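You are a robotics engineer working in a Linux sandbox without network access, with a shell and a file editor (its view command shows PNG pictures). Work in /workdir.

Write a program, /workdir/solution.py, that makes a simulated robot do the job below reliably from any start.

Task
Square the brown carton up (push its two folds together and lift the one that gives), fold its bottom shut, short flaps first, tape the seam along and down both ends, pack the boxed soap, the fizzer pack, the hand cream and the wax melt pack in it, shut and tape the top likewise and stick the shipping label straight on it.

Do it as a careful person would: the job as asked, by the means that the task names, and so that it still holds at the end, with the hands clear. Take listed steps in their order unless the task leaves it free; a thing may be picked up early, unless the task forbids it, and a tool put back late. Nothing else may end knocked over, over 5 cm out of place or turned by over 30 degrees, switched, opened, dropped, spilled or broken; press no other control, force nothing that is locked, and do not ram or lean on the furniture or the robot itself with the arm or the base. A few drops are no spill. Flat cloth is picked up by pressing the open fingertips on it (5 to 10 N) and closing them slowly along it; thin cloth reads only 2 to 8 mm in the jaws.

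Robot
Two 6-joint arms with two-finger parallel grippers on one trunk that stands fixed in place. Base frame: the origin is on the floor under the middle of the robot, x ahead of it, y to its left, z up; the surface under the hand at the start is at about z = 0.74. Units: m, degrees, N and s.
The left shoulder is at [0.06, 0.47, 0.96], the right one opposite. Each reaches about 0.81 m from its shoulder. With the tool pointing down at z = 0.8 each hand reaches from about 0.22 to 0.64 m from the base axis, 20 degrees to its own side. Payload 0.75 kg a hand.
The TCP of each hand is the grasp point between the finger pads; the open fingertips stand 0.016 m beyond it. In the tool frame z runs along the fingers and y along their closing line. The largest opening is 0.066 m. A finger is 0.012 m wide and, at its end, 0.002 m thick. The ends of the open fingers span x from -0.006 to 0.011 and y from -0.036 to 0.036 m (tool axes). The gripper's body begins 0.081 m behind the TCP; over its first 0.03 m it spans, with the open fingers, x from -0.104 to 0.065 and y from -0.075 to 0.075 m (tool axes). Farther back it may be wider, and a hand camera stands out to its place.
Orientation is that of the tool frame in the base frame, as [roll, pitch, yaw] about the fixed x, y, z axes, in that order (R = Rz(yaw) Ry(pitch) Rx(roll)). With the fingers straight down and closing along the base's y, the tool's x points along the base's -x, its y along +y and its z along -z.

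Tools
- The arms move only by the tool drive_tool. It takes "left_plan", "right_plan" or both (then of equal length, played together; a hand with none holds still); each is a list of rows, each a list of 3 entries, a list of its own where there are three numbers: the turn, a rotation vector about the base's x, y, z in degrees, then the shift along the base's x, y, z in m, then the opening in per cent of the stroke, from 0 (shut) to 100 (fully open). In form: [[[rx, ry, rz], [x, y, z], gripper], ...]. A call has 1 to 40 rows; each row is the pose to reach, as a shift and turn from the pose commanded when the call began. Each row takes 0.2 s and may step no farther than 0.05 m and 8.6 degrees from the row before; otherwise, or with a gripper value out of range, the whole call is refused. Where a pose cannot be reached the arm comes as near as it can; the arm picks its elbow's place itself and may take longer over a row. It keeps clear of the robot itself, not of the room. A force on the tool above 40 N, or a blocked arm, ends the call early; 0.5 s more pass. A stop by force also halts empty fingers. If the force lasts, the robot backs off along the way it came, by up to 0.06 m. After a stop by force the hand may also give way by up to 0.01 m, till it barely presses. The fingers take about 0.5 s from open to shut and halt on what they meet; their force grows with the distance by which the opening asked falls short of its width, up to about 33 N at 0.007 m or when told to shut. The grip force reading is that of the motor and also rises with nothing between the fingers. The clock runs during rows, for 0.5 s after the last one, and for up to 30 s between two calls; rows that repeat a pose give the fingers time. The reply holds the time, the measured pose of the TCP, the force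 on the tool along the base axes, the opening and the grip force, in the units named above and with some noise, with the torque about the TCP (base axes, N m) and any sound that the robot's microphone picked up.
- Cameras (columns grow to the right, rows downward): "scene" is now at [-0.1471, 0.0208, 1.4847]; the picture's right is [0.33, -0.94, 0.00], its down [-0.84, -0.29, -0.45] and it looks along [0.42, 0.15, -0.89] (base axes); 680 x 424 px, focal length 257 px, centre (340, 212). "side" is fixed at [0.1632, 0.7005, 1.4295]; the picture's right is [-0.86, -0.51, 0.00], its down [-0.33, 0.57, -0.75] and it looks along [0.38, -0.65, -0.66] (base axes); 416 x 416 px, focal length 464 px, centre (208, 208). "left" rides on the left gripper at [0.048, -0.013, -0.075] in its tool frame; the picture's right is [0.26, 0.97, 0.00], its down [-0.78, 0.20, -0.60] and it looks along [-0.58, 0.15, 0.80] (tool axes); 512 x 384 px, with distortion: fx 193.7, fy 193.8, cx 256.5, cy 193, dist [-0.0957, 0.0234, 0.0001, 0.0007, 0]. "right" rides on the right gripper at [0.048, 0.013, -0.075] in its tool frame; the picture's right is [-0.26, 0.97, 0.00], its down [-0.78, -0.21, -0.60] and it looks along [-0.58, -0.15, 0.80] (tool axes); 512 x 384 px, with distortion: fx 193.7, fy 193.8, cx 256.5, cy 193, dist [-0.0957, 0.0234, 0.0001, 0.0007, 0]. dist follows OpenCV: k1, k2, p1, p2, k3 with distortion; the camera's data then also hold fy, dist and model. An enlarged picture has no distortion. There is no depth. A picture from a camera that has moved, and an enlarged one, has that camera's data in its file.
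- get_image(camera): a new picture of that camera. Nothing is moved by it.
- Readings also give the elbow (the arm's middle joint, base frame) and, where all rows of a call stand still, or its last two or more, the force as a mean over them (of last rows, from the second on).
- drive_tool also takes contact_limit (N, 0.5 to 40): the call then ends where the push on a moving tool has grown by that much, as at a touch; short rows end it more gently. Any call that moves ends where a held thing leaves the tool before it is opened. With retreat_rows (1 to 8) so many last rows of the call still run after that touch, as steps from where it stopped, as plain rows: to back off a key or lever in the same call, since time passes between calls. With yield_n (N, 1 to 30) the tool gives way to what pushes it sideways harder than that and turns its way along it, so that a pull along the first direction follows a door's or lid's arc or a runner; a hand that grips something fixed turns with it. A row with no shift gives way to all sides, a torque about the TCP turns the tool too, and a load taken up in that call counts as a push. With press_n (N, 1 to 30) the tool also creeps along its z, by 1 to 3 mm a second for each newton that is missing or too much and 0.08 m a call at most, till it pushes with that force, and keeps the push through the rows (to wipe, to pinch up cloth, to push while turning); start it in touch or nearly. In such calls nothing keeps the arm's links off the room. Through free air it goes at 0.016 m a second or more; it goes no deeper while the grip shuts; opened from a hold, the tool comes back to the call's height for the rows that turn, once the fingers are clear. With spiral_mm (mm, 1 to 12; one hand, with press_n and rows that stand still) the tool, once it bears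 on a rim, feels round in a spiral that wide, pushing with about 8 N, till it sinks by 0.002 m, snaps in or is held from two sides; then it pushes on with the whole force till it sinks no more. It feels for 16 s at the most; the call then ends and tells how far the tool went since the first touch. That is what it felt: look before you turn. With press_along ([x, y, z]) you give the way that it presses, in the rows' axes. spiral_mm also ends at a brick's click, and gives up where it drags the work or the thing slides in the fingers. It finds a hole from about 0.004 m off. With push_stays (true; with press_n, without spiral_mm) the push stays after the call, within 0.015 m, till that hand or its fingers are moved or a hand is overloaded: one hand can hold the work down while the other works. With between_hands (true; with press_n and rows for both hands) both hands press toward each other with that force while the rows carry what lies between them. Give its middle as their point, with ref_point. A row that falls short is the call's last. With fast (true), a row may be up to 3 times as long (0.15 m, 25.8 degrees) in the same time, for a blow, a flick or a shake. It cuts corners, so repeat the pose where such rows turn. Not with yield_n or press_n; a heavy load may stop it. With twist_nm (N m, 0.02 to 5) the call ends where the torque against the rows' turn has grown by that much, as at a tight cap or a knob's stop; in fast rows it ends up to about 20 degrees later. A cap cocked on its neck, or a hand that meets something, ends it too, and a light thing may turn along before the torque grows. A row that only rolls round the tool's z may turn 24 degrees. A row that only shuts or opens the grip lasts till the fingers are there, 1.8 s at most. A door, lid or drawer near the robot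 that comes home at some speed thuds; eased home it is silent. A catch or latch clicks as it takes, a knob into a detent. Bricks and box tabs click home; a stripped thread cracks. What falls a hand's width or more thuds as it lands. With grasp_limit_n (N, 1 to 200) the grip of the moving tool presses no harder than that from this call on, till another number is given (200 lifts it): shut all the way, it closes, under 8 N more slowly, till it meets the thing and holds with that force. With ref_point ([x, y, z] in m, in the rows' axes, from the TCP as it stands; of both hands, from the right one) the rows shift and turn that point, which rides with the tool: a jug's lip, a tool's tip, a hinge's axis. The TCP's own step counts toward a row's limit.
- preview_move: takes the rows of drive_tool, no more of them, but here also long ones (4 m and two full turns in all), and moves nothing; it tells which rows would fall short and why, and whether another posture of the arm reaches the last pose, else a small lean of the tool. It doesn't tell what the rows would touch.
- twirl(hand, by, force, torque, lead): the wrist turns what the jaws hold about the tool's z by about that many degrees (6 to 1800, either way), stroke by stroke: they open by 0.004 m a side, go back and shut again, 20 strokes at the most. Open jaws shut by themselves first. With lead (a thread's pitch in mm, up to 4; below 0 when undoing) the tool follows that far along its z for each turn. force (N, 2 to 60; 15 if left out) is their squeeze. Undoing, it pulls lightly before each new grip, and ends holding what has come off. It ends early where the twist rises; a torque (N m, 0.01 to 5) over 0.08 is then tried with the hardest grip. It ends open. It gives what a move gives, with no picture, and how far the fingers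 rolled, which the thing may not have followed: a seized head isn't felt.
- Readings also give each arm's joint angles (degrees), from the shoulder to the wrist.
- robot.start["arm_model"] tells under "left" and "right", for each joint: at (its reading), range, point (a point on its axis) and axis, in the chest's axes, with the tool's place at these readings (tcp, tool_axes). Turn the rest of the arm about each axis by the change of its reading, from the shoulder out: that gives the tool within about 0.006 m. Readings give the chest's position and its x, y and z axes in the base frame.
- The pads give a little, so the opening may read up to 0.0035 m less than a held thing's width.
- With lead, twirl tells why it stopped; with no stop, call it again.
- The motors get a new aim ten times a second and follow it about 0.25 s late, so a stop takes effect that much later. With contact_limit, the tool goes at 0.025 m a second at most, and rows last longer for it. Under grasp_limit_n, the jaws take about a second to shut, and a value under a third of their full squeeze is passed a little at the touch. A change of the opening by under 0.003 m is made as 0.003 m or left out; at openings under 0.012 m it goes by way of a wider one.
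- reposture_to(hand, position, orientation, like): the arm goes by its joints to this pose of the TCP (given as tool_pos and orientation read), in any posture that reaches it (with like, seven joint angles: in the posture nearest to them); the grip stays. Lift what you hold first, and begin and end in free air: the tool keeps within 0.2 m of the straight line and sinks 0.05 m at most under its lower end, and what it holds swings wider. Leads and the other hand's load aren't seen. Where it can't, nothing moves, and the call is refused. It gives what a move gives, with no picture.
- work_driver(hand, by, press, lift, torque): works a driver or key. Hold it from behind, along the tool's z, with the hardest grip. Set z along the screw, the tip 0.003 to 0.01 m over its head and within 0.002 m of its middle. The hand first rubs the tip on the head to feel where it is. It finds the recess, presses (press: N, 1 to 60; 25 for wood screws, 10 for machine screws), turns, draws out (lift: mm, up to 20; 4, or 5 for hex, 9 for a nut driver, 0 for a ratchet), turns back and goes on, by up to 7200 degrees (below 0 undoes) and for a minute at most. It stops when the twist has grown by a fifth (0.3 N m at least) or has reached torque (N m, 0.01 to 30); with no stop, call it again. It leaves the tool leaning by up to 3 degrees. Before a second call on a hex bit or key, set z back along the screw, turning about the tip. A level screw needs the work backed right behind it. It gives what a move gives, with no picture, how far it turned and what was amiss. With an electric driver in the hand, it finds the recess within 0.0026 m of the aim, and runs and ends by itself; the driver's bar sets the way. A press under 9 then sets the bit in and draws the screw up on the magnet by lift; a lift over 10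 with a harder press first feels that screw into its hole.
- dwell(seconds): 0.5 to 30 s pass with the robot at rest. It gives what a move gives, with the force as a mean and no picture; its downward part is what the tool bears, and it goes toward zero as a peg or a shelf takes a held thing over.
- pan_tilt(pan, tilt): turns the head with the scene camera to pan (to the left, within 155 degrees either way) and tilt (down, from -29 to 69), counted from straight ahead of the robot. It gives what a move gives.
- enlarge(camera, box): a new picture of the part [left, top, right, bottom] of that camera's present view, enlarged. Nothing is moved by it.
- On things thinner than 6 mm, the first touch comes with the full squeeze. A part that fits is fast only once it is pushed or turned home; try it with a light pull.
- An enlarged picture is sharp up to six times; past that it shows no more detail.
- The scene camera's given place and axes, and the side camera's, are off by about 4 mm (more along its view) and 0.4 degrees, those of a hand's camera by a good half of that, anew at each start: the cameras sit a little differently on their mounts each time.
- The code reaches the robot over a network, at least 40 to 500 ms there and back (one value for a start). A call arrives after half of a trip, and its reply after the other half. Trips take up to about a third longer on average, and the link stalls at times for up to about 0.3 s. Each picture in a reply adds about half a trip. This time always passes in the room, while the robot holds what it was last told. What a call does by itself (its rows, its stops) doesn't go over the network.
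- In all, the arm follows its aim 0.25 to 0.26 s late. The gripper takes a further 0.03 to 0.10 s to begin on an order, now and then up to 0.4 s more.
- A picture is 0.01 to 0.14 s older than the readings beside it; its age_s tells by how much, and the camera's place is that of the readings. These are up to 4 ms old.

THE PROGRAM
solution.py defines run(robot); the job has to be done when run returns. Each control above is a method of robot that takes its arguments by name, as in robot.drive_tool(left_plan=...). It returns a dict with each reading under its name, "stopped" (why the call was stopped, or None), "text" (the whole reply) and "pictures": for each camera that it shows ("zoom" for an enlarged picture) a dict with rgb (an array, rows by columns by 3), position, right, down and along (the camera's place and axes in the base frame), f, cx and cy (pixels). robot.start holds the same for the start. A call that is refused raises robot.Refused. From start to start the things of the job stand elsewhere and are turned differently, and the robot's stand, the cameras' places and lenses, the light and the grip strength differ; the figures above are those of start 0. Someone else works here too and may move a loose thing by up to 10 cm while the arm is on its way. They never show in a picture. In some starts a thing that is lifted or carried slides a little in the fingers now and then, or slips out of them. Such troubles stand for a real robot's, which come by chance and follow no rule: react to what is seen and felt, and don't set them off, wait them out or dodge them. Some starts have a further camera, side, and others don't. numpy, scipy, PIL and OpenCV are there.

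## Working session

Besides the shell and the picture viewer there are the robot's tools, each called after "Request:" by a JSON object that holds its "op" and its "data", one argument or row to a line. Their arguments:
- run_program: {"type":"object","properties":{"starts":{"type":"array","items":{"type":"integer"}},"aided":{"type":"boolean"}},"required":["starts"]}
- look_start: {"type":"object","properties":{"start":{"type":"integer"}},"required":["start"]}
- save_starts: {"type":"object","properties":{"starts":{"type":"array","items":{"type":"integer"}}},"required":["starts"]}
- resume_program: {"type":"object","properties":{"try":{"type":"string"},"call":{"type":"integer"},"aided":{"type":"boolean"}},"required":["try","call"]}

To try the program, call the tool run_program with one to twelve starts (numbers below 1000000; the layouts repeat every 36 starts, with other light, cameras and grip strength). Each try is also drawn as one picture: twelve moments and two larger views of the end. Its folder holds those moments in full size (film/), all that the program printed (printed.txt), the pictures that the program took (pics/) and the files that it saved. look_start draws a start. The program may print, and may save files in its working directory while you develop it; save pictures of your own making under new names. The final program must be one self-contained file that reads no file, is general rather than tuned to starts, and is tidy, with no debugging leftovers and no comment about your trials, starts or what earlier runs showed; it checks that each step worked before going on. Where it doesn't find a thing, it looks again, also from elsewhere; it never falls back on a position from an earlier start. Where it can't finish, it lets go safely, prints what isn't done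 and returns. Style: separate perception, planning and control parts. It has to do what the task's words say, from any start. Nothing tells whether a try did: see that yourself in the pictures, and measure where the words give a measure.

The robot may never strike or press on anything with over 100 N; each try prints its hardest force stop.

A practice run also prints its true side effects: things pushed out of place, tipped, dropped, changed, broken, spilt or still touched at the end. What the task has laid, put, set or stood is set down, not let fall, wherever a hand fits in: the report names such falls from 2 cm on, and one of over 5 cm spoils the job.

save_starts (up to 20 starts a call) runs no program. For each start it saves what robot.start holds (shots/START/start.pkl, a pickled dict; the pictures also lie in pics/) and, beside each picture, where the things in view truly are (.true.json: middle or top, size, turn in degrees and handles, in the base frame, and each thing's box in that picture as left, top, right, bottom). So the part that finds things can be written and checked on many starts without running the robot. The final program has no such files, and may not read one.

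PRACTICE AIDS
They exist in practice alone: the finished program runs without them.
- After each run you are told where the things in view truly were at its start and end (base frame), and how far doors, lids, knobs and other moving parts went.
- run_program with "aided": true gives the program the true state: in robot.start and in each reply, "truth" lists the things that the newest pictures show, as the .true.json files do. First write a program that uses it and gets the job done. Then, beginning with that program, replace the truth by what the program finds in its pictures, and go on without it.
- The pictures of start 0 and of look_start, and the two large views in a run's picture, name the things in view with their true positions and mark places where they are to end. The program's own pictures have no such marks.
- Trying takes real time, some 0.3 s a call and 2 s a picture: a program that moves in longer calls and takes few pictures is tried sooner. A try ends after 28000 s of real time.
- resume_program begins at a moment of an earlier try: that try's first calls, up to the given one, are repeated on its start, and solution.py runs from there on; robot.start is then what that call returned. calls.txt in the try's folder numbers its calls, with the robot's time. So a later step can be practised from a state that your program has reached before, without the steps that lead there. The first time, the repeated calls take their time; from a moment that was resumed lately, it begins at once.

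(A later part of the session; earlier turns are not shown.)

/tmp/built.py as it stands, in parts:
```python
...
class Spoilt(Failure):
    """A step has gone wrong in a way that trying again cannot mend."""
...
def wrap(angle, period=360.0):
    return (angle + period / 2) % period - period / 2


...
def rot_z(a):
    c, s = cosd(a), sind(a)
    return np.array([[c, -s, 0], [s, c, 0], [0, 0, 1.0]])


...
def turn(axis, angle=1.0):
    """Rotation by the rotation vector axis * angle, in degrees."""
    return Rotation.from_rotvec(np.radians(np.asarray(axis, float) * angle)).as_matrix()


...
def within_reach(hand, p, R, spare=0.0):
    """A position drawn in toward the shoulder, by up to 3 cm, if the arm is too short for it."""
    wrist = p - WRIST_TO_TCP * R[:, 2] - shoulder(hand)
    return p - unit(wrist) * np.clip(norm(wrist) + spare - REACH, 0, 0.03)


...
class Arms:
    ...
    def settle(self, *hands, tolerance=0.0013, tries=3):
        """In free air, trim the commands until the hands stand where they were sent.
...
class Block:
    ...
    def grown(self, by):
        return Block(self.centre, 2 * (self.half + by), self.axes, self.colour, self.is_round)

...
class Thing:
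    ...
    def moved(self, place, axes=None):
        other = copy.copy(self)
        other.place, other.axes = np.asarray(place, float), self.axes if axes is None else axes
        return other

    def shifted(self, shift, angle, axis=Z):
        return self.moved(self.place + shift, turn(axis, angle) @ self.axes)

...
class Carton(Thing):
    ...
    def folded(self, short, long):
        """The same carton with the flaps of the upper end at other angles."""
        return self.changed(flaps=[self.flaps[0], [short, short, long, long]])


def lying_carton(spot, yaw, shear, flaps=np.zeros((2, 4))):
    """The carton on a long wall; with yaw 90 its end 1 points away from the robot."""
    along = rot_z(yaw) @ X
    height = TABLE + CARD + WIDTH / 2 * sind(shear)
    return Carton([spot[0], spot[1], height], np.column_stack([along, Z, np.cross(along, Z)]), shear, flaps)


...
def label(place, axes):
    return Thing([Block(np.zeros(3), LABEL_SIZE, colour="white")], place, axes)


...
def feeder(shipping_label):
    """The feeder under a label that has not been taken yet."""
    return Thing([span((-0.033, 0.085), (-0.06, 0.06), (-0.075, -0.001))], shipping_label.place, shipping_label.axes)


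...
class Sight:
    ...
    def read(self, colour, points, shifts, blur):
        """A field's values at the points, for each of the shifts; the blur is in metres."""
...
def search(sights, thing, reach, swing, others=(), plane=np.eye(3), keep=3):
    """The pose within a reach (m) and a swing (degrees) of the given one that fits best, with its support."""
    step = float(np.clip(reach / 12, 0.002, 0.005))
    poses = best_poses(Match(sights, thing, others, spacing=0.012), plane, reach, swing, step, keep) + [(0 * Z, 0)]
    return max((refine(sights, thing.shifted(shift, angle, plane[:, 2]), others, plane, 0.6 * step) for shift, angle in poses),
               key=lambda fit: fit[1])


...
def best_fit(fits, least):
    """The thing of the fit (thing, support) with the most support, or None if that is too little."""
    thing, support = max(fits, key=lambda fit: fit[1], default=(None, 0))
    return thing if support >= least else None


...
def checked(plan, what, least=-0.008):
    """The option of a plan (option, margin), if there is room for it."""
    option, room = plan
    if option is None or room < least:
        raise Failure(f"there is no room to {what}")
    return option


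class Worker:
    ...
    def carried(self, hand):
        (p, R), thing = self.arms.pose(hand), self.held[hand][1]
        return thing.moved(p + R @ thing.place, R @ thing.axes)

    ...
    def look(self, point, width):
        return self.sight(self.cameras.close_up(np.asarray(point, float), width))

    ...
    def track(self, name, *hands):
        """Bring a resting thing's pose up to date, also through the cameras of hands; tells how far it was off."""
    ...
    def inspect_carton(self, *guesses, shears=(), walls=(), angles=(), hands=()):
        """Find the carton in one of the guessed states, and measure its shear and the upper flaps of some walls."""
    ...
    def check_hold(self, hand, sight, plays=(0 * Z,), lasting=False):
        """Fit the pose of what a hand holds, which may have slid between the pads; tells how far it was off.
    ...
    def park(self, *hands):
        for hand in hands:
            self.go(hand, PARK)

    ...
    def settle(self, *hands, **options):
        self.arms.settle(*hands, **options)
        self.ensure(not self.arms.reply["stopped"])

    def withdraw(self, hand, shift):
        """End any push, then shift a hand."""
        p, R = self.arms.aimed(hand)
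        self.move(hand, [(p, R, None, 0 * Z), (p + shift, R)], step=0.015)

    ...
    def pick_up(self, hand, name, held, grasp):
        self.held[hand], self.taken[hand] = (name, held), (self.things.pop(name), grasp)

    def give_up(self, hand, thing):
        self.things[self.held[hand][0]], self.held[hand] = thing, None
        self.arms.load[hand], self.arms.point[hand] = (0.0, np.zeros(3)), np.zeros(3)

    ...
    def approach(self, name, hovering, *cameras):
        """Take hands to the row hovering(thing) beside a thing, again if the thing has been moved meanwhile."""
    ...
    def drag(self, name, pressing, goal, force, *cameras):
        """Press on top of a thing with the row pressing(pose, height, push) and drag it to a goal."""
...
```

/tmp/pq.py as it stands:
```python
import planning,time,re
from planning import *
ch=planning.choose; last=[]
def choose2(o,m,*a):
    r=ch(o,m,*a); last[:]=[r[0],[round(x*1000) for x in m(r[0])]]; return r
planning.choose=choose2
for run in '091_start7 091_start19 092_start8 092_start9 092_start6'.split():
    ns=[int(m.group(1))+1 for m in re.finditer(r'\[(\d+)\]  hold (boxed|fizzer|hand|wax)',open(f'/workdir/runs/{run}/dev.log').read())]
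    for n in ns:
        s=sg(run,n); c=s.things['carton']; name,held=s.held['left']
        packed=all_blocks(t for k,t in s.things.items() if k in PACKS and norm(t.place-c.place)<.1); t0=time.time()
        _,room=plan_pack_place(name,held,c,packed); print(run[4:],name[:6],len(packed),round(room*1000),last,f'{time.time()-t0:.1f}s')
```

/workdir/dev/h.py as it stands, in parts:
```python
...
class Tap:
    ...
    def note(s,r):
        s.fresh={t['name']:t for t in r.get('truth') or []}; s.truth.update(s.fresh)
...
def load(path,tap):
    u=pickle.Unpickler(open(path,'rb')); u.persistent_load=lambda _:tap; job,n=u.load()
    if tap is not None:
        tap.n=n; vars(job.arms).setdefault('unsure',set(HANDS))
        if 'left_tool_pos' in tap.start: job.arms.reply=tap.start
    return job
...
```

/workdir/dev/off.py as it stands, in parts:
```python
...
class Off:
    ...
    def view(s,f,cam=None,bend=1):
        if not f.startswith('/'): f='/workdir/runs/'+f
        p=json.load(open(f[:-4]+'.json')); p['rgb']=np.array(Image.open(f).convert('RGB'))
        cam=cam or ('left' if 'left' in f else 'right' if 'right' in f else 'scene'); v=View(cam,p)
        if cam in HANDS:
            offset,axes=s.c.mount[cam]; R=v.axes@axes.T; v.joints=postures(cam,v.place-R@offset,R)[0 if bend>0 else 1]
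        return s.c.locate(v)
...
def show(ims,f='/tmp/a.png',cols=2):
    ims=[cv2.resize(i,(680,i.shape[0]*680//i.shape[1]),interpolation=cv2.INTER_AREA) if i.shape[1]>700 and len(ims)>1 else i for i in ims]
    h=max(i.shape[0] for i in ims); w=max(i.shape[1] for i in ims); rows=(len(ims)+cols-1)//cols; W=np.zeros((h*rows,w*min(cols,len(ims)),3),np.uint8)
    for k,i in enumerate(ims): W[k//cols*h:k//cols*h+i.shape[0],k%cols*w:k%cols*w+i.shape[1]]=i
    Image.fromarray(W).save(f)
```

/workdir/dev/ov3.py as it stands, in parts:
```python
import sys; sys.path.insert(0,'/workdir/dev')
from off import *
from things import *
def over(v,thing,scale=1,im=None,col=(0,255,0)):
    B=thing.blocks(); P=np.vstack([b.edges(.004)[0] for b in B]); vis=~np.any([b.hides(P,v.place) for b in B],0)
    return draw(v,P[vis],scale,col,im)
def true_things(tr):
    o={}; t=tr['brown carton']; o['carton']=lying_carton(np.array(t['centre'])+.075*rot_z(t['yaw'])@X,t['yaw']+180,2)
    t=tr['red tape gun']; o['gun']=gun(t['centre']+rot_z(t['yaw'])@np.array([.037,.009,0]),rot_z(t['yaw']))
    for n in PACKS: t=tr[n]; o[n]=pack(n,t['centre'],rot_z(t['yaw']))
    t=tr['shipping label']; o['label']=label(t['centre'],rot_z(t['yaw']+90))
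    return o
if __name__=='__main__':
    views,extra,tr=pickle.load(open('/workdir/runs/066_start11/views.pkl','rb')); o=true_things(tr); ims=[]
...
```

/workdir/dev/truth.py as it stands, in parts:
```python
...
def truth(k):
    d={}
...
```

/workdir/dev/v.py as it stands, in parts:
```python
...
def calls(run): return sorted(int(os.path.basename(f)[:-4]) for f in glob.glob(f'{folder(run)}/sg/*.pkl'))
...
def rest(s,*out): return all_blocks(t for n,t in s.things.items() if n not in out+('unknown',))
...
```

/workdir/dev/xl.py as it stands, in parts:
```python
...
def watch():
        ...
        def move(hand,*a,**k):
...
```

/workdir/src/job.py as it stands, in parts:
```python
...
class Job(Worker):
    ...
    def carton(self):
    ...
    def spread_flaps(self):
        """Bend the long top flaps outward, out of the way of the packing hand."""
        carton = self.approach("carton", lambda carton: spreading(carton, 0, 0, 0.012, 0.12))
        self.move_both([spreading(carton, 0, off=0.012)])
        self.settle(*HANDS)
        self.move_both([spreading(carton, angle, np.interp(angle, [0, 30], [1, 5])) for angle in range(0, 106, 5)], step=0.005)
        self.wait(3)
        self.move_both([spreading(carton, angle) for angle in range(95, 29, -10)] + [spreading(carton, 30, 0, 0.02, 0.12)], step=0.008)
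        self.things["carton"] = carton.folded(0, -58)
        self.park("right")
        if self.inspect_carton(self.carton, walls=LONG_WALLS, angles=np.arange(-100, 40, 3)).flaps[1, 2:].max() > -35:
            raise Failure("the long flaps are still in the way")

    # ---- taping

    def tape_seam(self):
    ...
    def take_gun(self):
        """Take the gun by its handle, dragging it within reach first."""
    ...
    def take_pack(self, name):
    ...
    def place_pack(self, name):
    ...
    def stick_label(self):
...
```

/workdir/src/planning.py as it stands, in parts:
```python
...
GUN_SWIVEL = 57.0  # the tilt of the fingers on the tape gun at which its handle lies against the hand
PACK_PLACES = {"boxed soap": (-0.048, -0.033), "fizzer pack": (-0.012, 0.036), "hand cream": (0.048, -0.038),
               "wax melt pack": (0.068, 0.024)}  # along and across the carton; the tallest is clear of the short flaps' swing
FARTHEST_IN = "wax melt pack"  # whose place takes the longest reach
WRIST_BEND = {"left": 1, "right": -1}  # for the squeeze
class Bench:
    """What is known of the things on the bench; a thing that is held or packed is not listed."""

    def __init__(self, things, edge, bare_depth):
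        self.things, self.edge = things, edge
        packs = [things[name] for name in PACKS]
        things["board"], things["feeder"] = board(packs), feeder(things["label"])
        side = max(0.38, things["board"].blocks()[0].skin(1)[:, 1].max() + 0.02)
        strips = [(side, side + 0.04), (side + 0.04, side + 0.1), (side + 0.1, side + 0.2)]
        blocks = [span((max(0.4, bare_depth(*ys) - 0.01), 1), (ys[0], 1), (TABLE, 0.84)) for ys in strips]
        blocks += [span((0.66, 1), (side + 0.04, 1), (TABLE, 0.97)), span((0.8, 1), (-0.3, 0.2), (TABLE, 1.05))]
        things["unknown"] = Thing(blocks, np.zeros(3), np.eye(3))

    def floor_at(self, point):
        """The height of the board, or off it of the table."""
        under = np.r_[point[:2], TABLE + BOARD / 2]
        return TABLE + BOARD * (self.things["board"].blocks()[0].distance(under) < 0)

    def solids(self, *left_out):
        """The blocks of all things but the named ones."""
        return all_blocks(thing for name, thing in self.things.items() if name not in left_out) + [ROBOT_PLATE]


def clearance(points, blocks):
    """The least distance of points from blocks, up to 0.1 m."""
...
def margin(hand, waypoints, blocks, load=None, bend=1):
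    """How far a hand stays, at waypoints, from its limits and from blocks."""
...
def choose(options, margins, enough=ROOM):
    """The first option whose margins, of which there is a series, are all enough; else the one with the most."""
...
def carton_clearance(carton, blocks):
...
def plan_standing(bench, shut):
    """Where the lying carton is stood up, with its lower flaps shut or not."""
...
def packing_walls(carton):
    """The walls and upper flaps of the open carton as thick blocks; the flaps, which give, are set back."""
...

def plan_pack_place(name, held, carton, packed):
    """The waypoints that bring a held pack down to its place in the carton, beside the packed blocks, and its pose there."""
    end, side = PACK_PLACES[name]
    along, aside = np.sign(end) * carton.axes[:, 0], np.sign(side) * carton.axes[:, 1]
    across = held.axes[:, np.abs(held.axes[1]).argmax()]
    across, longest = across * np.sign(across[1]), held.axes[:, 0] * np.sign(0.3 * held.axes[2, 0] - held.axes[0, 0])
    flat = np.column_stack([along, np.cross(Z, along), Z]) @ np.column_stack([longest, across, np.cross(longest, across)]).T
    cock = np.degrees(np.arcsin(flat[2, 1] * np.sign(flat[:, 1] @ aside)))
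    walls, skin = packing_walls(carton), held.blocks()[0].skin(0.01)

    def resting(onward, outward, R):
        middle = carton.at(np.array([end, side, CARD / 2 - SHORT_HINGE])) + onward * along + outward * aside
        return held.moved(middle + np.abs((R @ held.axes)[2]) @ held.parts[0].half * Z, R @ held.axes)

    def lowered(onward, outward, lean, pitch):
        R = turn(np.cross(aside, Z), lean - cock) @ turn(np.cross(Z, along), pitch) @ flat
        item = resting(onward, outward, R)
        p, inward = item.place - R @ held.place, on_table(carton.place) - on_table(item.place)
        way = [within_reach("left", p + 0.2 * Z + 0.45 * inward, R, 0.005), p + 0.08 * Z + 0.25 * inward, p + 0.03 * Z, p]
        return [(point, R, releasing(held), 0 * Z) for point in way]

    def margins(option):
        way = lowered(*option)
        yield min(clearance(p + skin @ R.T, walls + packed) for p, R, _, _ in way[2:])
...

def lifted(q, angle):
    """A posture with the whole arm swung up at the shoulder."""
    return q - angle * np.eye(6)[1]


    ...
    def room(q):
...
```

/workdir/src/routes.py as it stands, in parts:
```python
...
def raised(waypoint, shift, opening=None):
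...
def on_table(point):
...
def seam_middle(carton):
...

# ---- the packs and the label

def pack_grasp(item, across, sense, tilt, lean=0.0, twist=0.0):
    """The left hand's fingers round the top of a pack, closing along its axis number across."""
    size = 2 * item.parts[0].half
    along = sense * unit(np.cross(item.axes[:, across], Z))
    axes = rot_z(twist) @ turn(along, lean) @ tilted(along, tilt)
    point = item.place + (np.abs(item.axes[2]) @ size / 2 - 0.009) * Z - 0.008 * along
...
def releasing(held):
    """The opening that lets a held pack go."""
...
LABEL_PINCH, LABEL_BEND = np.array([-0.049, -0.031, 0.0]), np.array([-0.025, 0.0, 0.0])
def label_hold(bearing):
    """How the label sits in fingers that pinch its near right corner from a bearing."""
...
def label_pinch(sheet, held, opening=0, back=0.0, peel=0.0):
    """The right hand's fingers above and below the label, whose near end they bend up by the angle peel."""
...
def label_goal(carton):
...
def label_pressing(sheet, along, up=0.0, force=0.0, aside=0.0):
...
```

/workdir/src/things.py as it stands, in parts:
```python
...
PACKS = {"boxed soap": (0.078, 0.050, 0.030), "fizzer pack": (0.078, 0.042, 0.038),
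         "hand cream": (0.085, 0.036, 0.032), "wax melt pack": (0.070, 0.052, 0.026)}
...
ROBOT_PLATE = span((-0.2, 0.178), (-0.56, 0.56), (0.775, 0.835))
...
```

Request:
{"op": "resume_program", "data": {
  "try": "092_start8",
  "call": 476,
  "aided": true
}}

```text
start 8: the program ran to its end; ended at 1544 s after 41 calls; force stops 0; side effects: none; picture: runs/093_start8/film.png
truly, at the start (base frame, m): brown carton middle [0.403, 0.165, 0.742], turned -90.0 degrees; boxed soap middle [0.698, 0.306, 0.763], turned -177.0 degrees; brown carton inside top [0.358, 0.165, 0.818], turned -90.0 degrees; fizzer pack middle [0.594, 0.3, 0.767], turned -177.0 degrees; hand cream middle [0.7, 0.224, 0.764], turned -177.0 degrees; wax melt pack middle [0.595, 0.22, 0.761], turned -177.0 degrees; shipping label middle [0.383, -0.175, 0.815], turned -90.0 degrees; brown carton back bottom flap middle [0.314, 0.015, 0.751], turned to 0.0 degrees (shut 90.0, open 0.0); brown carton back wall middle [0.403, 0.015, 0.751], turned to 178.0 degrees (shut 90.0, open 0.0); label feeder middle [0.409, -0.175, 0.777], turned -90.0 degrees; brown carton left bottom flap middle [0.318, 0.2, 0.748], turned to 0.0 degrees (shut 90.0, open 0.0); brown carton front bottom flap middle [0.314, 0.165, 0.742], turned to 0.0 degrees (shut 90.0, open 0.0); brown carton back top flap middle [0.492, 0.015, 0.751], turned to 0.0 degrees (shut 90.0, open 0.0); brown carton left wall middle [0.403, 0.2, 0.748], turned to 2.0 degrees (shut 90.0, open 0.0); brown carton left top flap middle [0.488, 0.2, 0.748], turned to 0.0 degrees (shut 90.0, open 0.0); brown carton front top flap middle [0.492, 0.165, 0.742], turned to 0.0 degrees (shut 90.0, open 0.0)
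truly, at the end (base frame, m): brown carton middle [0.423, -0.008, 0.792], turned -133.0 degrees; boxed soap middle [0.361, -0.01, 0.762], turned 48.0 degrees; brown carton inside top [0.367, 0.044, 0.748], turned -133.0 degrees; fizzer pack middle [0.326, 0.073, 0.765], turned 42.0 degrees; hand cream middle [0.429, 0.056, 0.763], turned -133.0 degrees; wax melt pack middle [0.392, 0.115, 0.76], turned -132.0 degrees; shipping label middle [0.394, 0.004, 0.845], turned -39.0 degrees; pink rosette middle [0.538, 0.574, 0.786], turned -90.0 degrees; hat box price card middle [0.612, 0.57, 0.783], turned -90.0 degrees; greeting card pick middle [0.678, 0.572, 0.805], turned -90.0 degrees; green foam riser middle [0.618, 0.677, 0.777], turned -90.0 degrees
truly, parts that move: brown carton back bottom flap turns from 90 (shut) to 0 (open) degrees: 0 at the start, -7.6 to 90.3 on the way, 90 at the end; brown carton back wall turns from 90 (shut) to 0 (open) degrees: 178 at the start, 45 to 178 on the way, 88.4 at the end; brown carton left bottom flap turns from 90 (shut) to 0 (open) degrees: 0 at the start, 0 to 148.7 on the way, 89.7 at the end; brown carton front bottom flap turns from 90 (shut) to 0 (open) degrees: 0 at the start, 0 to 90.3 on the way, 90 at the end; brown carton back top flap turns from 90 (shut) to 0 (open) degrees: 0 at the start, -109.6 to 90.3 on the way, 90.3 at the end; brown carton left wall turns from 90 (shut) to 0 (open) degrees: 2 at the start, 2 to 135 on the way, 91.6 at the end; brown carton left top flap turns from 90 (shut) to 0 (open) degrees: 0 at the start, 0 to 141.3 on the way, 90 at the end; brown carton front top flap turns from 90 (shut) to 0 (open) degrees: 0 at the start, -110.4 to 90.3 on the way, 90.3 at the end
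done 517
```

```bash
cd /workdir; dev/l 093 | cut -c1-140; dev/p <<'E'
C=calls('093_start8'); print(C)
show([cv2.resize(sg('093_start8',n).view.rgb,(400,250),interpolation=cv2.INTER_AREA) for n in C[3:9]],cols=3)
E
```

```text
[476] == 12 stick the label on
[477] track carton 0 (0.365,0.048,0.793 y46.8) sh90 fl[90, 90, 90, 90] | true [0.423, -0.008, 0.792] y-133.0 t90
[477] plan take the label 20 
[480] track label 2 (0.379,-0.175,0.815 y0.0) | true [ 0.383 -0.175 0.815] y-90.0 t0
[480] plan take the label 20 
[488] hold label 8
[488] label slid 0.008225629942284308
[489] track carton 0 (0.365,0.048,0.793 y47.0) sh90 fl[90, 90, 90, 90] | true [0.423, -0.008, 0.792] y-133.0 t90 babf=90 batf=90 frbf=90 frt
[492] hold label 6
[492] label slid 0.005740853380444007
[493] track carton 0 (0.365,0.048,0.793 y47.0) sh90 fl[90, 90, 90, 90] | true [0.423, -0.008, 0.792] y-133.0 t90 babf=90 batf=90 frbf=90 frt
[495] W right [ 3. 33. 73.] dyaw 6.0 tilt 19 fresh lagR [ -4. 2. -28.] w 0.0004
[501] W left [-2. 31. 72.] dyaw 6.0 tilt 57 fresh lagR [ -5. 2. -29.] w 0.0004
[503] W right [-5. 30. 75.] dyaw 4.0 tilt 30 fresh lagR [ -4. 2. -24.] w 0.0133
[505] W right [-5. 30. 74.] dyaw 4.0 tilt 26 fresh lagR [ -4. -46. -20.] w 0.0133
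[507] W right [-10. 29. 63.] dyaw 4.0 tilt 18 fresh lagR [2. 2. 3.] w 0.0133
[509] W left [-11. 29. 53.] dyaw 4.0 tilt 0 fresh lagR [1. 2. 2.] w 0.0133
[511] W left [-11. 29. 53.] dyaw 4.0 tilt 0 fresh lagR [ 1. 3. -1.] w 0.0133
[513] W left [-11. 29. 53.] dyaw 4.0 tilt 0 fresh lagR [ 1. 3. -1.] w 0.0133
[517] seek label (0.415,0.000,0.815 y51.1) | true [0.394 0.004 0.845] y-39.0 t0
[517] track label 52 (0.415,0.000,0.815 y51.1) | true [0.394 0.004 0.845] y-39.0 t0
[477, 479, 480, 488, 489, 492, 493, 495, 501, 503, 505, 507, 509, 511, 513, 516, 517]
```

View /tmp/a.png

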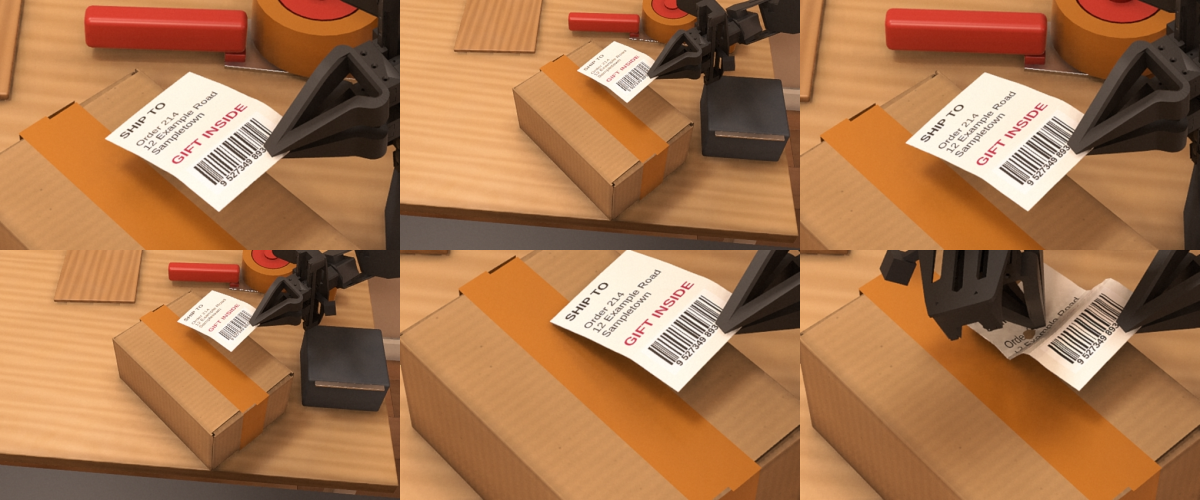

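```bash
cd /workdir && dev/p <<'E'
import re
note('- run 093: label hand rested on the FEEDER (28mm high) in starts 8/9 -> label goal must be planned vs feeder. dev/xl.py watches the label (stub + xl.watch())')
for run in '082_start1 086_start2 091_start7 091_start19 092_start8 092_start9'.split():
    log=open(f'/workdir/runs/{run}/dev.log').read()
    m=list(re.finditer(r'\[(\d+)\] label slid (\S+)',log)); n=int(m[-1].group(1))
    tr=[l for l in open(f'/workdir/runs/{run}/trace.log') if l.startswith(f'[{n+2}]')]
    s=sg(run,calls(run)[-1] if '9' != run[-1] or '19' in run else 605); l,c=s.truth['shipping label'],s.truth['brown carton']; A=rot_z(c['yaw']+180)
    print(run,[x.group(2)[:5] for x in m],tr[0][:75],((np.array(l['centre'])-c['centre'])@A*1000).round(),wrap(l['yaw']-c['yaw']-90,180))
E
```

```text
082_start1 ['0.004'] [481] R p[343.6,-22.2,853.7] lag[-1.3,1.4,1.2] push[0,0,0] F[0,-2,4] w0 | [ [ 2. 39. 53.] -1.0
086_start2 ['0.003'] [466] R p[358.1,-22.5,855.9] lag[-0.8,-0.2,-0.8] push[0,0,0] F[-2,-1,2] w0  [ 1. 39. 53.] -1.0
091_start7 ['0.002'] [492] R p[356.2,-15.7,881.5] lag[-4.4,-1.1,-26.9] push[0,0,0] F[-8,-10,28]  [-6. 31. 53.] -4.0
091_start19 ['0.003'] [438] R p[355.8,-16.5,856.7] lag[0.8,-2.0,-2.7] push[0,0,0] F[-2,-1,3] w0 | [ 1. 41. 53.] 0.0
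092_start8 ['0.008', '0.006'] [496] R p[390.1,-37.9,881.8] lag[-2.8,-1.7,-28.1] push[0,0,0] F[-9,-8,28] w [-10.  30.  53.] 3.0
092_start9 ['0.005'] [592] R p[408.8,-39.2,884.5] lag[-4.7,-0.7,-29.7] push[0,0,0] F[-11,-9,28]  [-9. 31. 53.] -7.0
```

```bash
cd /workdir && dev/p <<'E'
betw('routes','def label_goal(','def label_pressing(','''def label_goal(carton, along):
    return label(seam_middle(carton) + along * carton.axes[:, 0] - 0.0375 * carton.axes[:, 1], carton.axes)


def label_laying(goal, held, up, opening=0, back=0.0):
    """The right hand with the label at a height over its goal; higher up it leads a little, since the label droops."""
    return raised(label_pinch(goal, held, opening, back), up * Z + 0.003 * (up > 0.02) * goal.axes[:, 0])


''')
betw('planning','def plan_label_pinch(','def lifted(','''def plan_label_place(held, carton, blocks):
    """A goal for the label on the carton's top, beside which the hand that holds it has room."""
    def margins(goal):
        yield margin("right", [label_laying(goal, held, 0.009), label_laying(goal, held, 0.013, 20, LABEL_SLIP)], blocks)
        yield margin("left", [label_pressing(goal, along, 0, 8) for along in (0.042, -0.038)], [])

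    return choose((label_goal(carton, along) for along in (0, 0.015, 0.03, 0.045, -0.02, -0.045)), margins)


def plan_label_pinch(sheet, carton, blocks):
    """How the label is to sit in the fingers, and the angle by which they peel it up."""
    def margins(option):
        held, peel = option
        yield margin("right", [label_pinch(sheet, held, 70, back, peel) for back in (0.035, 0)], [ROBOT_PLATE])
        yield plan_label_place(held, carton, blocks)[1] + 0.005

    return choose([(label_hold(bearing), peel) for bearing, peel in ((75, 20), (80, 24), (85, 28), (90, 30), (68, 18))], margins)


''')
sub('routes','''LABEL_PINCH, LABEL_BEND = np.array([-0.049, -0.031, 0.0]), np.array([-0.025, 0.0, 0.0])
''','''LABEL_PINCH, LABEL_BEND = np.array([-0.049, -0.031, 0.0]), np.array([-0.025, 0.0, 0.0])
LABEL_SLIP = 0.03  # the way back that takes the fingers off the label
''')
sub('planning','''        if shut:
            yield 4 *''','''        if shut:
            yield plan_label_place(label_hold(85), carton, lasting)[1] - 0.003
            yield 4 *''')
betw('job','    def stick_label(self','def run(robot)','''    def stick_label(self):
        self.park("left")
        self.track("carton")
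        if not self.held["right"]:
            self.take_label()
        self.lay_label()
        self.park(*HANDS)
        stuck = best_fit([search([self.look(self.things["label"].place, 0.3)], self.things["label"], 0.04, 30)], THING_SEEN)
        self.robot.say("label", stuck and ((stuck.place - self.things["label"].place) @ self.carton.axes * 1000, stuck.yaw - self.carton.yaw))
        if stuck is None or abs(wrap(stuck.yaw - self.carton.yaw, 180)) > 6:
            raise Spoilt("the label does not lie straight on the carton")

    def take_label(self):
        """Pinch the label's overhanging corner and peel it off the feeder."""
        def plan(sheet):
            return checked(plan_label_pinch(sheet, self.carton, self.bench.solids("carton", "label")), "take the label", -0.003)

        def hovering(sheet):
            held, peel = plan(sheet)
            return {"right": label_pinch(sheet, held, 70, 0.035, peel)}

        sheet = self.approach("label", hovering, "right")
        held, peel = plan(sheet)
        pinch = label_pinch(sheet, held, 70, 0, peel)
        self.move("right", [raised(pinch, -0.004 * Z)], step=0.005)
        self.settle("right")
        self.move("right", [raised(pinch, 0 * Z, 0)], hold=4, grasp_limit_n=200)
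        self.pick_up("right", "label", held, pinch)
        self.move("right", [raised(pinch, 0.02 * Z, 0)], step=0.003)
        self.move("right", [raised(label_pinch(sheet, held), 0.085 * Z)], step=0.004)

    def lay_label(self):
        """Lower the label till its free end lies on the carton, press that on, slip the fingers out and press the rest."""
        def plan():
            return checked(plan_label_place(self.held["right"][1], self.carton, self.bench.solids("carton")), "lay the label on")

        def pinching(*row):
            return label_laying(goal, self.held["right"][1], *row)

        def press(*places):
            self.move("left", [label_pressing(goal, along, *row) for along in places
                               for row in ((0.015,), (0.003,), (0, 8), (0, 8), (0.003,), (0.015,))][:-2], step=0.005, hold=2)

        for _ in range(4):
            goal = plan()
            self.go("right", pinching(0.065))
            self.settle("right")
            slid = self.check_hold("right", self.look(self.carried("right").place, 0.25), np.outer((-5, -9, -13), X))
            self.robot.say("label slid", slid)
            if max(slid, self.track("carton")) < 0.008:
                break
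        goal = plan()
        self.move("right", [pinching(0.06), pinching(0.025), pinching(0.009)], step=0.003)
        away = [pinching(0.013, 20), pinching(0.013, 20, LABEL_SLIP), pinching(0.05, 20, LABEL_SLIP + 0.005), pinching(0.07, 20, 0.1)]
        self.give_up("right", goal)
        self.go("left", label_pressing(goal, 0.038, 0.06))
        self.settle("left")
        press(0.042, 0.015)
        self.move("right", away[:1], hold=3)
        self.move("right", away[1:2], step=0.003)
        self.move("right", away[2:], step=0.01)
        self.withdraw("left", 0.015 * Z)
        press(-0.005, -0.038)
        self.withdraw("left", 0.05 * Z)


''')
E
cat dev/t3.py; cat > dev/t6.py <<'E'
import sys,time; sys.path.insert(0,'/workdir/dev')
from ov3 import *
from planning import *
L=pickle.load(open('/workdir/dev/lay23.pkl','rb'))
f=lambda t:f'({t.place[0]:.3f},{t.place[1]:.3f})'
for k in [int(a) for a in sys.argv[1:]] or range(23):
    o=dict(L[k]); clutter=o.pop('clutter'); b=Bench(o,o.pop('edge'),lambda *y:.42); t0=time.time()
    b.things['carton']=lying_carton((max(.335,b.edge+.07),.09),90,90,[[0]*4,[90]*4])
    c,m=plan_standing(b,True); bl=b.solids('carton','label',*PACKS); s=''
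    for d,a in ((0*Z,0),(0*Z,5),(np.array([.005,-.012,0]),5)):
        cc=c.shifted(d,a); (held,peel),m1=plan_label_pinch(b.things['label'],cc,bl); g,m2=plan_label_place(held,cc,bl)
        s+=f' | peel{peel} {m1*1000:.0f} al{(g.place-cc.place)@cc.axes[:,0]*1000:.0f} {m2*1000:.0f}'
    print(f"{k:2} feeder{f(b.things['feeder'])} -> {f(c)} m{m*1000:.0f}{s} {time.time()-t0:.0f}s",flush=True)
E
nproc; (python dev/t6.py 0 1 2 3 4 5 6 7 > /tmp/o1 & python dev/t6.py 8 9 10 11 12 13 14 15 > /tmp/o2 & python dev/t6.py 16 17 18 19 20 21 22 > /tmp/o3; wait); cat /tmp/o1 /tmp/o2 /tmp/o3
```

```text
import sys,time; sys.path.insert(0,'/workdir/dev')
from ov3 import *
from planning import *
L=pickle.load(open('/workdir/dev/lay23.pkl','rb'))
f=lambda t:f'({t.place[0]:.3f},{t.place[1]:.3f},{t.yaw:.0f})'
for k in [int(a) for a in sys.argv[1:]] or range(23):
    o=dict(L[k]); clutter=o.pop('clutter'); b=Bench(o,o.pop('edge'),lambda *y:.42); t0=time.time(); s=f'{k:2} '
    flat,m=plan_opening(b); s+=f'open {f(flat)} {m*1000:.0f} '; o['carton']=tube_from(flat)
    W,m=plan_standing(b,False); s+=f'| W {f(W)} {m*1000:.0f} '; o['carton']=W
    g,m=plan_gun(gun_options(b),W)
    if g: s+=f"| gun {f(o['gun'])}>{f(g[0])} t{g[1]} {m*1000:.0f} k{plan_stance(o['gun'],g[0],b.solids('gun'))[1]*1000:.0f} "; o['gun']=g[0]
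    o['carton']=W.folded(90,90)
    l,m=plan_lying(b); s+=f'| L {f(l)} {m*1000:.0f} '; o['carton']=l
    W,m=plan_standing(b,True); s+=f'| W2 {f(W)} {m*1000:.0f} '; g,m=plan_gun(gun_options(b),W); s+=f'{f(g[0])} {m*1000:.0f}' if g else ''
    print(s,f'{time.time()-t0:.0f}s',flush=True)
2
 0 feeder(0.320,-0.256) -> (0.335,0.060) m3 | peel28 13 al0 21 | peel28 13 al-0 12 | peel28 13 al-0 13 57s
 1 feeder(0.323,-0.207) -> (0.335,0.060) m3 | peel24 18 al15 22 | peel24 18 al-0 19 | peel24 18 al-0 20 48s
 2 feeder(0.366,-0.224) -> (0.335,0.060) m3 | peel20 20 al15 21 | peel20 20 al-0 17 | peel20 20 al15 16 63s
 3 feeder(0.333,-0.325) -> (0.335,0.060) m3 | peel20 20 al0 31 | peel20 20 al-0 24 | peel20 20 al-0 25 81s
 4 feeder(0.338,-0.268) -> (0.335,0.060) m3 | peel20 17 al0 31 | peel20 17 al-0 24 | peel20 17 al-0 25 66s
 5 feeder(0.333,-0.325) -> (0.335,0.060) m3 | peel20 20 al0 31 | peel20 20 al-0 24 | peel20 20 al-0 25 56s
 6 feeder(0.383,-0.225) -> (0.335,0.060) m3 | peel20 19 al0 14 | peel20 20 al-0 20 | peel20 20 al15 20 37s
 7 feeder(0.358,-0.165) -> (0.335,0.060) m1 | peel28 9 al45 4 | peel20 9 al45 4 | peel24 8 al45 3 11s
 8 feeder(0.383,-0.175) -> (0.357,0.075) m-2 | peel20 13 al45 8 | peel18 13 al45 8 | peel18 6 al45 1 20s
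 9 feeder(0.420,-0.164) -> (0.351,0.075) m-8 | peel24 4 al45 -1 | peel20 4 al45 -1 | peel20 -5 al45 -10 26s
10 feeder(0.395,-0.325) -> (0.357,0.060) m3 | peel20 20 al0 26 | peel20 20 al-0 18 | peel20 20 al-0 19 39s
11 feeder(0.361,-0.267) -> (0.335,0.060) m3 | peel24 20 al0 26 | peel24 20 al-0 19 | peel24 20 al-0 20 75s
12 feeder(0.344,-0.288) -> (0.335,0.060) m3 | peel20 20 al0 31 | peel20 20 al-0 24 | peel20 20 al-0 25 67s
13 feeder(0.413,-0.158) -> (0.350,0.075) m-2 | peel24 7 al45 2 | peel18 8 al45 3 | peel20 6 al45 1 13s
14 feeder(0.333,-0.325) -> (0.335,0.060) m3 | peel20 20 al0 31 | peel20 20 al-0 24 | peel20 20 al-0 25 71s
15 feeder(0.333,-0.325) -> (0.335,0.060) m2 | peel20 20 al0 31 | peel20 20 al-0 24 | peel20 20 al-0 25 68s
16 feeder(0.333,-0.325) -> (0.335,0.060) m3 | peel20 20 al0 31 | peel20 20 al-0 24 | peel20 20 al-0 25 85s
17 feeder(0.443,-0.273) -> (0.335,0.060) m3 | peel20 20 al0 31 | peel20 20 al-0 24 | peel20 20 al-0 25 61s
18 feeder(0.333,-0.275) -> (0.335,0.060) m3 | peel20 20 al0 31 | peel20 20 al-0 24 | peel20 20 al-0 25 62s
19 feeder(0.360,-0.326) -> (0.335,0.060) m3 | peel20 20 al0 31 | peel20 20 al-0 24 | peel20 20 al-0 25 69s
20 feeder(0.364,-0.313) -> (0.335,0.060) m3 | peel20 20 al0 31 | peel20 20 al-0 24 | peel20 20 al-0 25 59s
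21 feeder(0.355,-0.187) -> (0.335,0.060) m3 | peel20 12 al45 7 | peel20 14 al45 9 | peel20 15 al45 10 30s
22 feeder(0.328,-0.334) -> (0.335,0.060) m3 | peel20 18 al0 31 | peel20 18 al-0 24 | peel20 18 al-0 25 44s
```

```bash
cd /workdir && dev/p <<'E'
sub('planning','''            yield plan_label_place(label_hold(85), carton, lasting)[1] - 0.003
            yield 4 * plan_pack_place(FARTHEST_IN, pack_held, carton, [])[1] + 0.006
''','''            yield margin("left", packing(FARTHEST_IN, pack_held, carton, (0, 0, 13, -5))[0], []) + 0.008
''')
betw('planning','def plan_pack_place(','def plan_label_place(','''def plan_pack_place(name, held, carton, packed):
    """The waypoints that bring a held pack down to its place in the carton, beside the packed blocks, and its pose there."""
    walls, skin = packing_walls(carton), held.blocks()[0].skin(0.01)

    def margins(option):
        way = option[0]
        yield min(clearance(p + skin @ R.T, walls + packed) for p, R, _, _ in way[2:])
        for waypoint in way[::-1]:
            yield margin("left", [waypoint], walls + [block.grown(-0.004) for block in packed])

    stances = sorted(itertools.product((0, -0.005, 0.005), (0, 0.005, 0.01, -0.005), (16, 13, 19, 10, 7), (0, -5, 5, -10, 10, 15)),
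                     key=lambda o: 1500 * abs(o[0]) + 500 * abs(o[1]) + 0.5 * abs(o[2] - 14) + 0.7 * abs(o[3]))
    return choose((packing(name, held, carton, stance) for stance in stances), margins, 0.006)


''')
sub('planning','''PACK_PLACES = {"boxed soap": (-0.048, -0.033), "fizzer pack": (-0.012, 0.036), "hand cream": (0.048, -0.038),
               "wax melt pack": (0.068, 0.024)}  # along and across the carton; the tallest is clear of the short flaps' swing
''','')
sub('routes','''# ---- the packs and the label

''','''# ---- the packs and the label

PACK_PLACES = {"boxed soap": (-0.048, -0.033), "fizzer pack": (-0.012, 0.036), "hand cream": (0.048, -0.038),
               "wax melt pack": (0.068, 0.024)}  # along and across the carton; the tallest is clear of the short flaps' swing


''')
sub('routes','''LABEL_PINCH, LABEL_BEND =''','''def packing(name, held, carton, stance):
    """The left hand's way down into the carton with a held pack, and the pack as it then rests.

    stance is a shift of its place toward the short and the long wall, the hand's lean away from the long wall, and its pitch.
    """
    (end, side), (onward, outward, lean, pitch) = PACK_PLACES[name], stance
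    along, aside = np.sign(end) * carton.axes[:, 0], np.sign(side) * carton.axes[:, 1]
    across = held.axes[:, np.abs(held.axes[1]).argmax()]
    across, longest = across * np.sign(across[1]), held.axes[:, 0] * np.sign(0.3 * held.axes[2, 0] - held.axes[0, 0])
    flat = np.column_stack([along, np.cross(Z, along), Z]) @ np.column_stack([longest, across, np.cross(longest, across)]).T
    cock = np.degrees(np.arcsin(flat[2, 1] * np.sign(flat[:, 1] @ aside)))
    R = turn(np.cross(aside, Z), lean - cock) @ turn(np.cross(Z, along), pitch) @ flat
    floor = carton.at(np.array([end, side, CARD / 2 - SHORT_HINGE])) + onward * along + outward * aside

    def resting(axes):
        return held.moved(floor + np.abs((axes @ held.axes)[2]) @ held.parts[0].half * Z, axes @ held.axes)

    p, inward = resting(R).place - R @ held.place, on_table(carton.place) - on_table(floor)
    way = [within_reach("left", p + 0.2 * Z + 0.45 * inward, R, 0.005), p + 0.08 * Z + 0.25 * inward, p + 0.03 * Z, p]
    return [(point, R, releasing(held), 0 * Z) for point in way], resting(flat)


LABEL_PINCH, LABEL_BEND =''')
sub('planning','for along in (0, 0.015, 0.03, 0.045, -0.02, -0.045)), margins)','for along in (0, 0.015, 0.03, -0.02, 0.045)), margins)')
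sub('planning','''def lifted(q''','''def plan_labelling(bench):
    """Where the shut carton is to stand, so that there is room for the hand with the label."""
    carton, blocks = bench.things["carton"], bench.solids("carton", "label", *PACKS)

    def margins(goal):
        yield carton_clearance(goal, blocks) + 0.01
        yield plan_label_pinch(bench.things["label"], goal, blocks)[1]

    return choose((carton.shifted(shift * Y, 0) for shift in (0, 0.03, 0.045, 0.06, 0.08)), margins)


def lifted(q''')
sub('planning','yield plan_label_place(held, carton, blocks)[1] + 0.005','yield plan_label_place(held, carton, blocks)[1]')
sub('planning','''    """What is known of the things on the bench; a thing that is held or packed is not listed."""''','''    """What is known of the things on the bench; a thing that is held is not listed."""''')
sub('job','''        if not self.held["right"]:
            self.take_label()
''','''        if not self.held["right"]:
            self.make_room_for_label()
            self.take_label()
''')
sub('job','''    def take_label(self):''','''    def make_room_for_label(self):
        for _ in range(2):
            goal = checked(plan_labelling(self.bench), "lay the label on")
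            if gap(goal, self.carton) > 0.001:
                self.drag("carton", dragging, goal, 7)
                self.park("left")

    def take_label(self):''')
sub('job','''        self.park("right")
        if not self.held["left"]:
            self.take_gun()
''','''        self.park("right")
        if self.attempt:
            self.inspect_carton(self.carton.folded(90, 48), self.carton.folded(90, 90))
        if not self.held["left"]:
            self.take_gun()
''')
E
python - <<'E'
s=open('/workdir/dev/t6.py').read()
s=s.replace("cc=c.shifted(d,a);","b.things['carton']=c.shifted(d,a); cc,_=plan_labelling(b); s+=f' sh{(cc.place-c.place-d)[1]*1000:.0f}';")
open('/workdir/dev/t6.py','w').write(s)
E
(python dev/t6.py 0 1 7 8 > /tmp/o1 & python dev/t6.py 9 13 21 22 > /tmp/o2; wait); cat /tmp/o1 /tmp/o2; dev/p < /tmp/pq.py 2>&1 | cut -c1-24 | tr '\n' ';'
```

```text
 0 feeder(0.320,-0.256) -> (0.335,0.015) m11 sh0 | peel28 13 al0 28 sh0 | peel28 13 al-0 21 sh0 | peel28 13 al-0 21 10s
 1 feeder(0.323,-0.207) -> (0.335,0.060) m13 sh0 | peel24 18 al15 22 sh0 | peel24 18 al-0 19 sh0 | peel24 18 al-0 20 2s
 7 feeder(0.358,-0.165) -> (0.335,0.060) m13 sh45 | peel20 13 al30 13 sh45 | peel18 13 al30 13 sh80 | peel18 16 al-0 16 4s
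 8 feeder(0.383,-0.175) -> (0.357,0.045) m13 sh45 | peel18 13 al45 13 sh60 | peel18 12 al15 12 sh80 | peel18 15 al-0 15 4s
 9 feeder(0.420,-0.164) -> (0.351,0.060) m14 sh80 | peel20 18 al-20 18 sh80 | peel18 18 al-20 18 sh80 | peel18 13 al-0 13 3s
13 feeder(0.413,-0.158) -> (0.335,0.060) m12 sh45 | peel20 13 al30 13 sh45 | peel18 13 al30 13 sh60 | peel18 11 al30 11 3s
21 feeder(0.355,-0.187) -> (0.335,0.060) m13 sh30 | peel20 16 al15 16 sh30 | peel20 12 al-0 12 sh30 | peel18 16 al30 16 2s
22 feeder(0.328,-0.334) -> (0.335,0.015) m10 sh0 | peel20 18 al0 37 sh0 | peel20 18 al-0 31 sh0 | peel20 18 al-0 31 12s
start7 wax me 0 3 [([(ar;       [-0.5956,  0.6238;       [-0.4833,  0.225 ;       [-0.5956,  0.6238;       [-0.4833,  0.225 ;       [-0.5956,  0.6238;       [-0.4833,  0.225 ;       [-0.5956,  0.6238;       [-0.4833,  0.225 ;start7 hand c 1 7 [([(ar;       [-0.7799,  0.6064;       [-0.3889, -0.2756;       [-0.7799,  0.6064;       [-0.3889, -0.2756;       [-0.7799,  0.6064;       [-0.3889, -0.2756;       [-0.7799,  0.6064;       [-0.3889, -0.2756;start7 fizzer 2 6 [([(ar;       [ 0.7627, -0.6432;       [-0.316 , -0.2795;       [ 0.7627, -0.6432;       [-0.316 , -0.2795;       [ 0.7627, -0.6432;       [-0.316 , -0.2795;       [ 0.7627, -0.6432;       [-0.316 , -0.2795;start7 boxed  3 3 [([(ar;       [ 0.6705, -0.6307;       [-0.3245,  0.2241;       [ 0.6705, -0.6307;       [-0.3245,  0.2241;       [ 0.6705, -0.6307;       [-0.3245,  0.2241;       [ 0.6705, -0.6307;       [-0.3245,  0.2241;start19 fizzer 0 8 [([(a;       [ 0.8653, -0.5004;       [-0.2028, -0.2941;       [ 0.8653, -0.5004;       [-0.2028, -0.2941;       [ 0.8653, -0.5004;       [-0.2028, -0.2941;       [ 0.8653, -0.5004;       [-0.2028, -0.2941;start19 wax me 1 2 [([(a;       [-0.6224,  0.498 ;       [-0.582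 ,  0.2213;       [-0.6224,  0.498 ;       [-0.582 ,  0.2213;       [-0.6224,  0.498 ;       [-0.582 ,  0.2213;       [-0.6224,  0.498 ;       [-0.582 ,  0.2213;start19 boxed  2 2 [([(a;       [ 0.5881, -0.605 ;       [-0.4323,  0.3257;       [ 0.5881, -0.605 ;       [-0.4323,  0.3257;       [ 0.5881, -0.605 ;       [-0.4323,  0.3257;       [ 0.5881, -0.605 ;       [-0.4323,  0.3257;start19 hand c 3 1 [([(a;       [-0.8011,  0.5919;       [-0.3388, -0.3261;       [-0.8011,  0.5919;       [-0.3388, -0.3261;       [-0.8011,  0.5919;       [-0.3388, -0.3261;       [-0.8011,  0.5919;       [-0.3388, -0.3261;start8 fizzer 0 7 [([(ar;       [ 0.7809, -0.6185;       [-0.3182, -0.2743;       [ 0.7809, -0.6185;       [-0.3182, -0.2743;       [ 0.7809, -0.6185;       [-0.3182, -0.2743;       [ 0.7809, -0.6185;       [-0.3182, -0.2743;start8 wax me 1 3 [([(ar;       [-0.589 ,  0.637 ;       [-0.4752,  0.2247;       [-0.589 ,  0.637 ;       [-0.4752,  0.2247;       [-0.589 ,  0.637 ;       [-0.4752,  0.2247;       [-0.589 ,  0.637 ;       [-0.4752,  0.2247;start8 boxed  2 2 [([(ar;       [ 0.6453, -0.6219;       [-0.3955,  0.2249;       [ 0.6453, -0.6219;       [-0.3955,  0.2249;       [ 0.6453, -0.6219;       [-0.3955,  0.2249;       [ 0.6453, -0.6219;       [-0.3955,  0.2249;start8 hand c 3 7 [([(ar;       [-0.7952,  0.604 ;       [-0.3069, -0.3241;       [-0.7952,  0.604 ;       [-0.3069, -0.3241;       [-0.7952,  0.604 ;       [-0.3069, -0.3241;       [-0.7952,  0.604 ;       [-0.3069, -0.3241;start9 boxed  0 6 [([(ar;       [ 0.6762, -0.5866;       [-0.3516,  0.2747;       [ 0.6762, -0.5866;       [-0.3516,  0.2747;       [ 0.6762, -0.5866;       [-0.3516,  0.2747;       [ 0.6762, -0.5866;       [-0.3516,  0.2747;start9 fizzer 1 7 [([(ar;       [ 0.8143, -0.5668;       [-0.3296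, -0.2732;       [ 0.8143, -0.5668;       [-0.3296, -0.2732;       [ 0.8143, -0.5668;       [-0.3296, -0.2732;       [ 0.8143, -0.5668;       [-0.3296, -0.2732;start9 hand c 2 7 [([(ar;       [-0.799 ,  0.5933;       [-0.3173, -0.2773;       [-0.799 ,  0.5933;       [-0.3173, -0.2773;       [-0.799 ,  0.5933;       [-0.3173, -0.2773;       [-0.799 ,  0.5933;       [-0.3173, -0.2773;start9 wax me 3 1 [([(ar;       [-0.6556,  0.5749;       [-0.4882,  0.1718;       [-0.6556,  0.5749;       [-0.4882,  0.1718;       [-0.6556,  0.5749;       [-0.4882,  0.1718;       [-0.6556,  0.5749;       [-0.4882,  0.1718;start6 hand c 0 6 [([(ar;       [-0.7875,  0.6034;       [-0.3542, -0.2766;       [-0.7875,  0.6034;       [-0.3542, -0.2766;       [-0.7875,  0.6034;       [-0.3542, -0.2766;       [-0.7875,  0.6034;       [-0.3542, -0.2766;start6 boxed  1 3 [([(ar;       [ 0.6673, -0.6153;       [-0.3172,  0.275 ;       [ 0.6673, -0.6153;       [-0.3172,  0.275 ;       [ 0.6673, -0.6153;       [-0.3172,  0.275 ;       [ 0.6673, -0.6153;       [-0.3172,  0.275 ;start6 wax me 2 2 [([(ar;       [-0.6529,  0.6004;       [-0.4164,  0.2249;       [-0.6529,  0.6004;       [-0.4164,  0.2249;       [-0.6529,  0.6004;       [-0.4164,  0.2249;       [-0.6529,  0.6004;       [-0.4164,  0.2249;start6 fizzer 3 3 [([(ar;       [ 0.8008, -0.5838;       [-0.3818, -0.3255;       [ 0.8008, -0.5838;       [-0.3818, -0.3255;       [ 0.8008, -0.5838;       [-0.3818, -0.3255;       [ 0.8008, -0.5838;       [-0.3818, -0.3255;
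```

```bash
cd /workdir && dev/p <<'E'
sub('planning','bench.solids("carton", "label", *PACKS)','bench.solids("carton", "label")')
sub('job','''            self.take_pack(name)
            self.place_pack(name)
''','''            self.take_pack(name)
            self.place_pack(name)
        for name in PACKS:
            del self.things[name]
''')
note('- label: plan_labelling drags the shut carton +y if the feeder is in the way; packs are dropped from things after packing')
E
echo ok
```

```text
ok
```

Request:
{"op": "resume_program", "data": {
  "try": "092_start8",
  "call": 476,
  "aided": true
}}

```text
start 8: the program ran to its end; ended at 1566 s after 48 calls; force stops 0; side effects: none; picture: runs/094_start8/film.png
truly, at the start (base frame, m): brown carton middle [0.403, 0.165, 0.742], turned -90.0 degrees; boxed soap middle [0.698, 0.306, 0.763], turned -177.0 degrees; brown carton inside top [0.358, 0.165, 0.818], turned -90.0 degrees; fizzer pack middle [0.594, 0.3, 0.767], turned -177.0 degrees; hand cream middle [0.7, 0.224, 0.764], turned -177.0 degrees; wax melt pack middle [0.595, 0.22, 0.761], turned -177.0 degrees; shipping label middle [0.383, -0.175, 0.815], turned -90.0 degrees; brown carton back bottom flap middle [0.314, 0.015, 0.751], turned to 0.0 degrees (shut 90.0, open 0.0); brown carton back wall middle [0.403, 0.015, 0.751], turned to 178.0 degrees (shut 90.0, open 0.0); label feeder middle [0.409, -0.175, 0.777], turned -90.0 degrees; brown carton left bottom flap middle [0.318, 0.2, 0.748], turned to 0.0 degrees (shut 90.0, open 0.0); brown carton front bottom flap middle [0.314, 0.165, 0.742], turned to 0.0 degrees (shut 90.0, open 0.0); brown carton back top flap middle [0.492, 0.015, 0.751], turned to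 0.0 degrees (shut 90.0, open 0.0); brown carton left wall middle [0.403, 0.2, 0.748], turned to 2.0 degrees (shut 90.0, open 0.0); brown carton left top flap middle [0.488, 0.2, 0.748], turned to 0.0 degrees (shut 90.0, open 0.0); brown carton front top flap middle [0.492, 0.165, 0.742], turned to 0.0 degrees (shut 90.0, open 0.0)
truly, at the end (base frame, m): brown carton middle [0.425, 0.014, 0.792], turned -129.0 degrees; shipping label middle [0.42, 0.06, 0.845], turned -33.0 degrees; pink rosette middle [0.538, 0.574, 0.786], turned -90.0 degrees; hat box price card middle [0.612, 0.57, 0.783], turned -90.0 degrees; greeting card pick middle [0.678, 0.572, 0.805], turned -90.0 degrees; green foam riser middle [0.618, 0.677, 0.777], turned -90.0 degrees
truly, parts that move: brown carton back bottom flap turns from 90 (shut) to 0 (open) degrees: 0 at the start, 0 to 0 on the way, 0 at the end; brown carton back wall turns from 90 (shut) to 0 (open) degrees: 178 at the start, 88.4 to 178 on the way, 88.4 at the end; brown carton left bottom flap turns from 90 (shut) to 0 (open) degrees: 0 at the start, 0 to 0 on the way, 0 at the end; brown carton front bottom flap turns from 90 (shut) to 0 (open) degrees: 0 at the start, 0 to 90 on the way, 90 at the end; brown carton back top flap turns from 90 (shut) to 0 (open) degrees: 0 at the start, 0 to 90.3 on the way, 90.2 at the end; brown carton left wall turns from 90 (shut) to 0 (open) degrees: 2 at the start, 2 to 91.6 on the way, 91.6 at the end; brown carton left top flap turns from 90 (shut) to 0 (open) degrees: 0 at the start, 0 to 90 on the way, 90 at the end; brown carton front top flap turns from 90 (shut) to 0 (open) degrees: 0 at the start, 0 to 90.3 on the way, 90.3 at the end
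done 524
```

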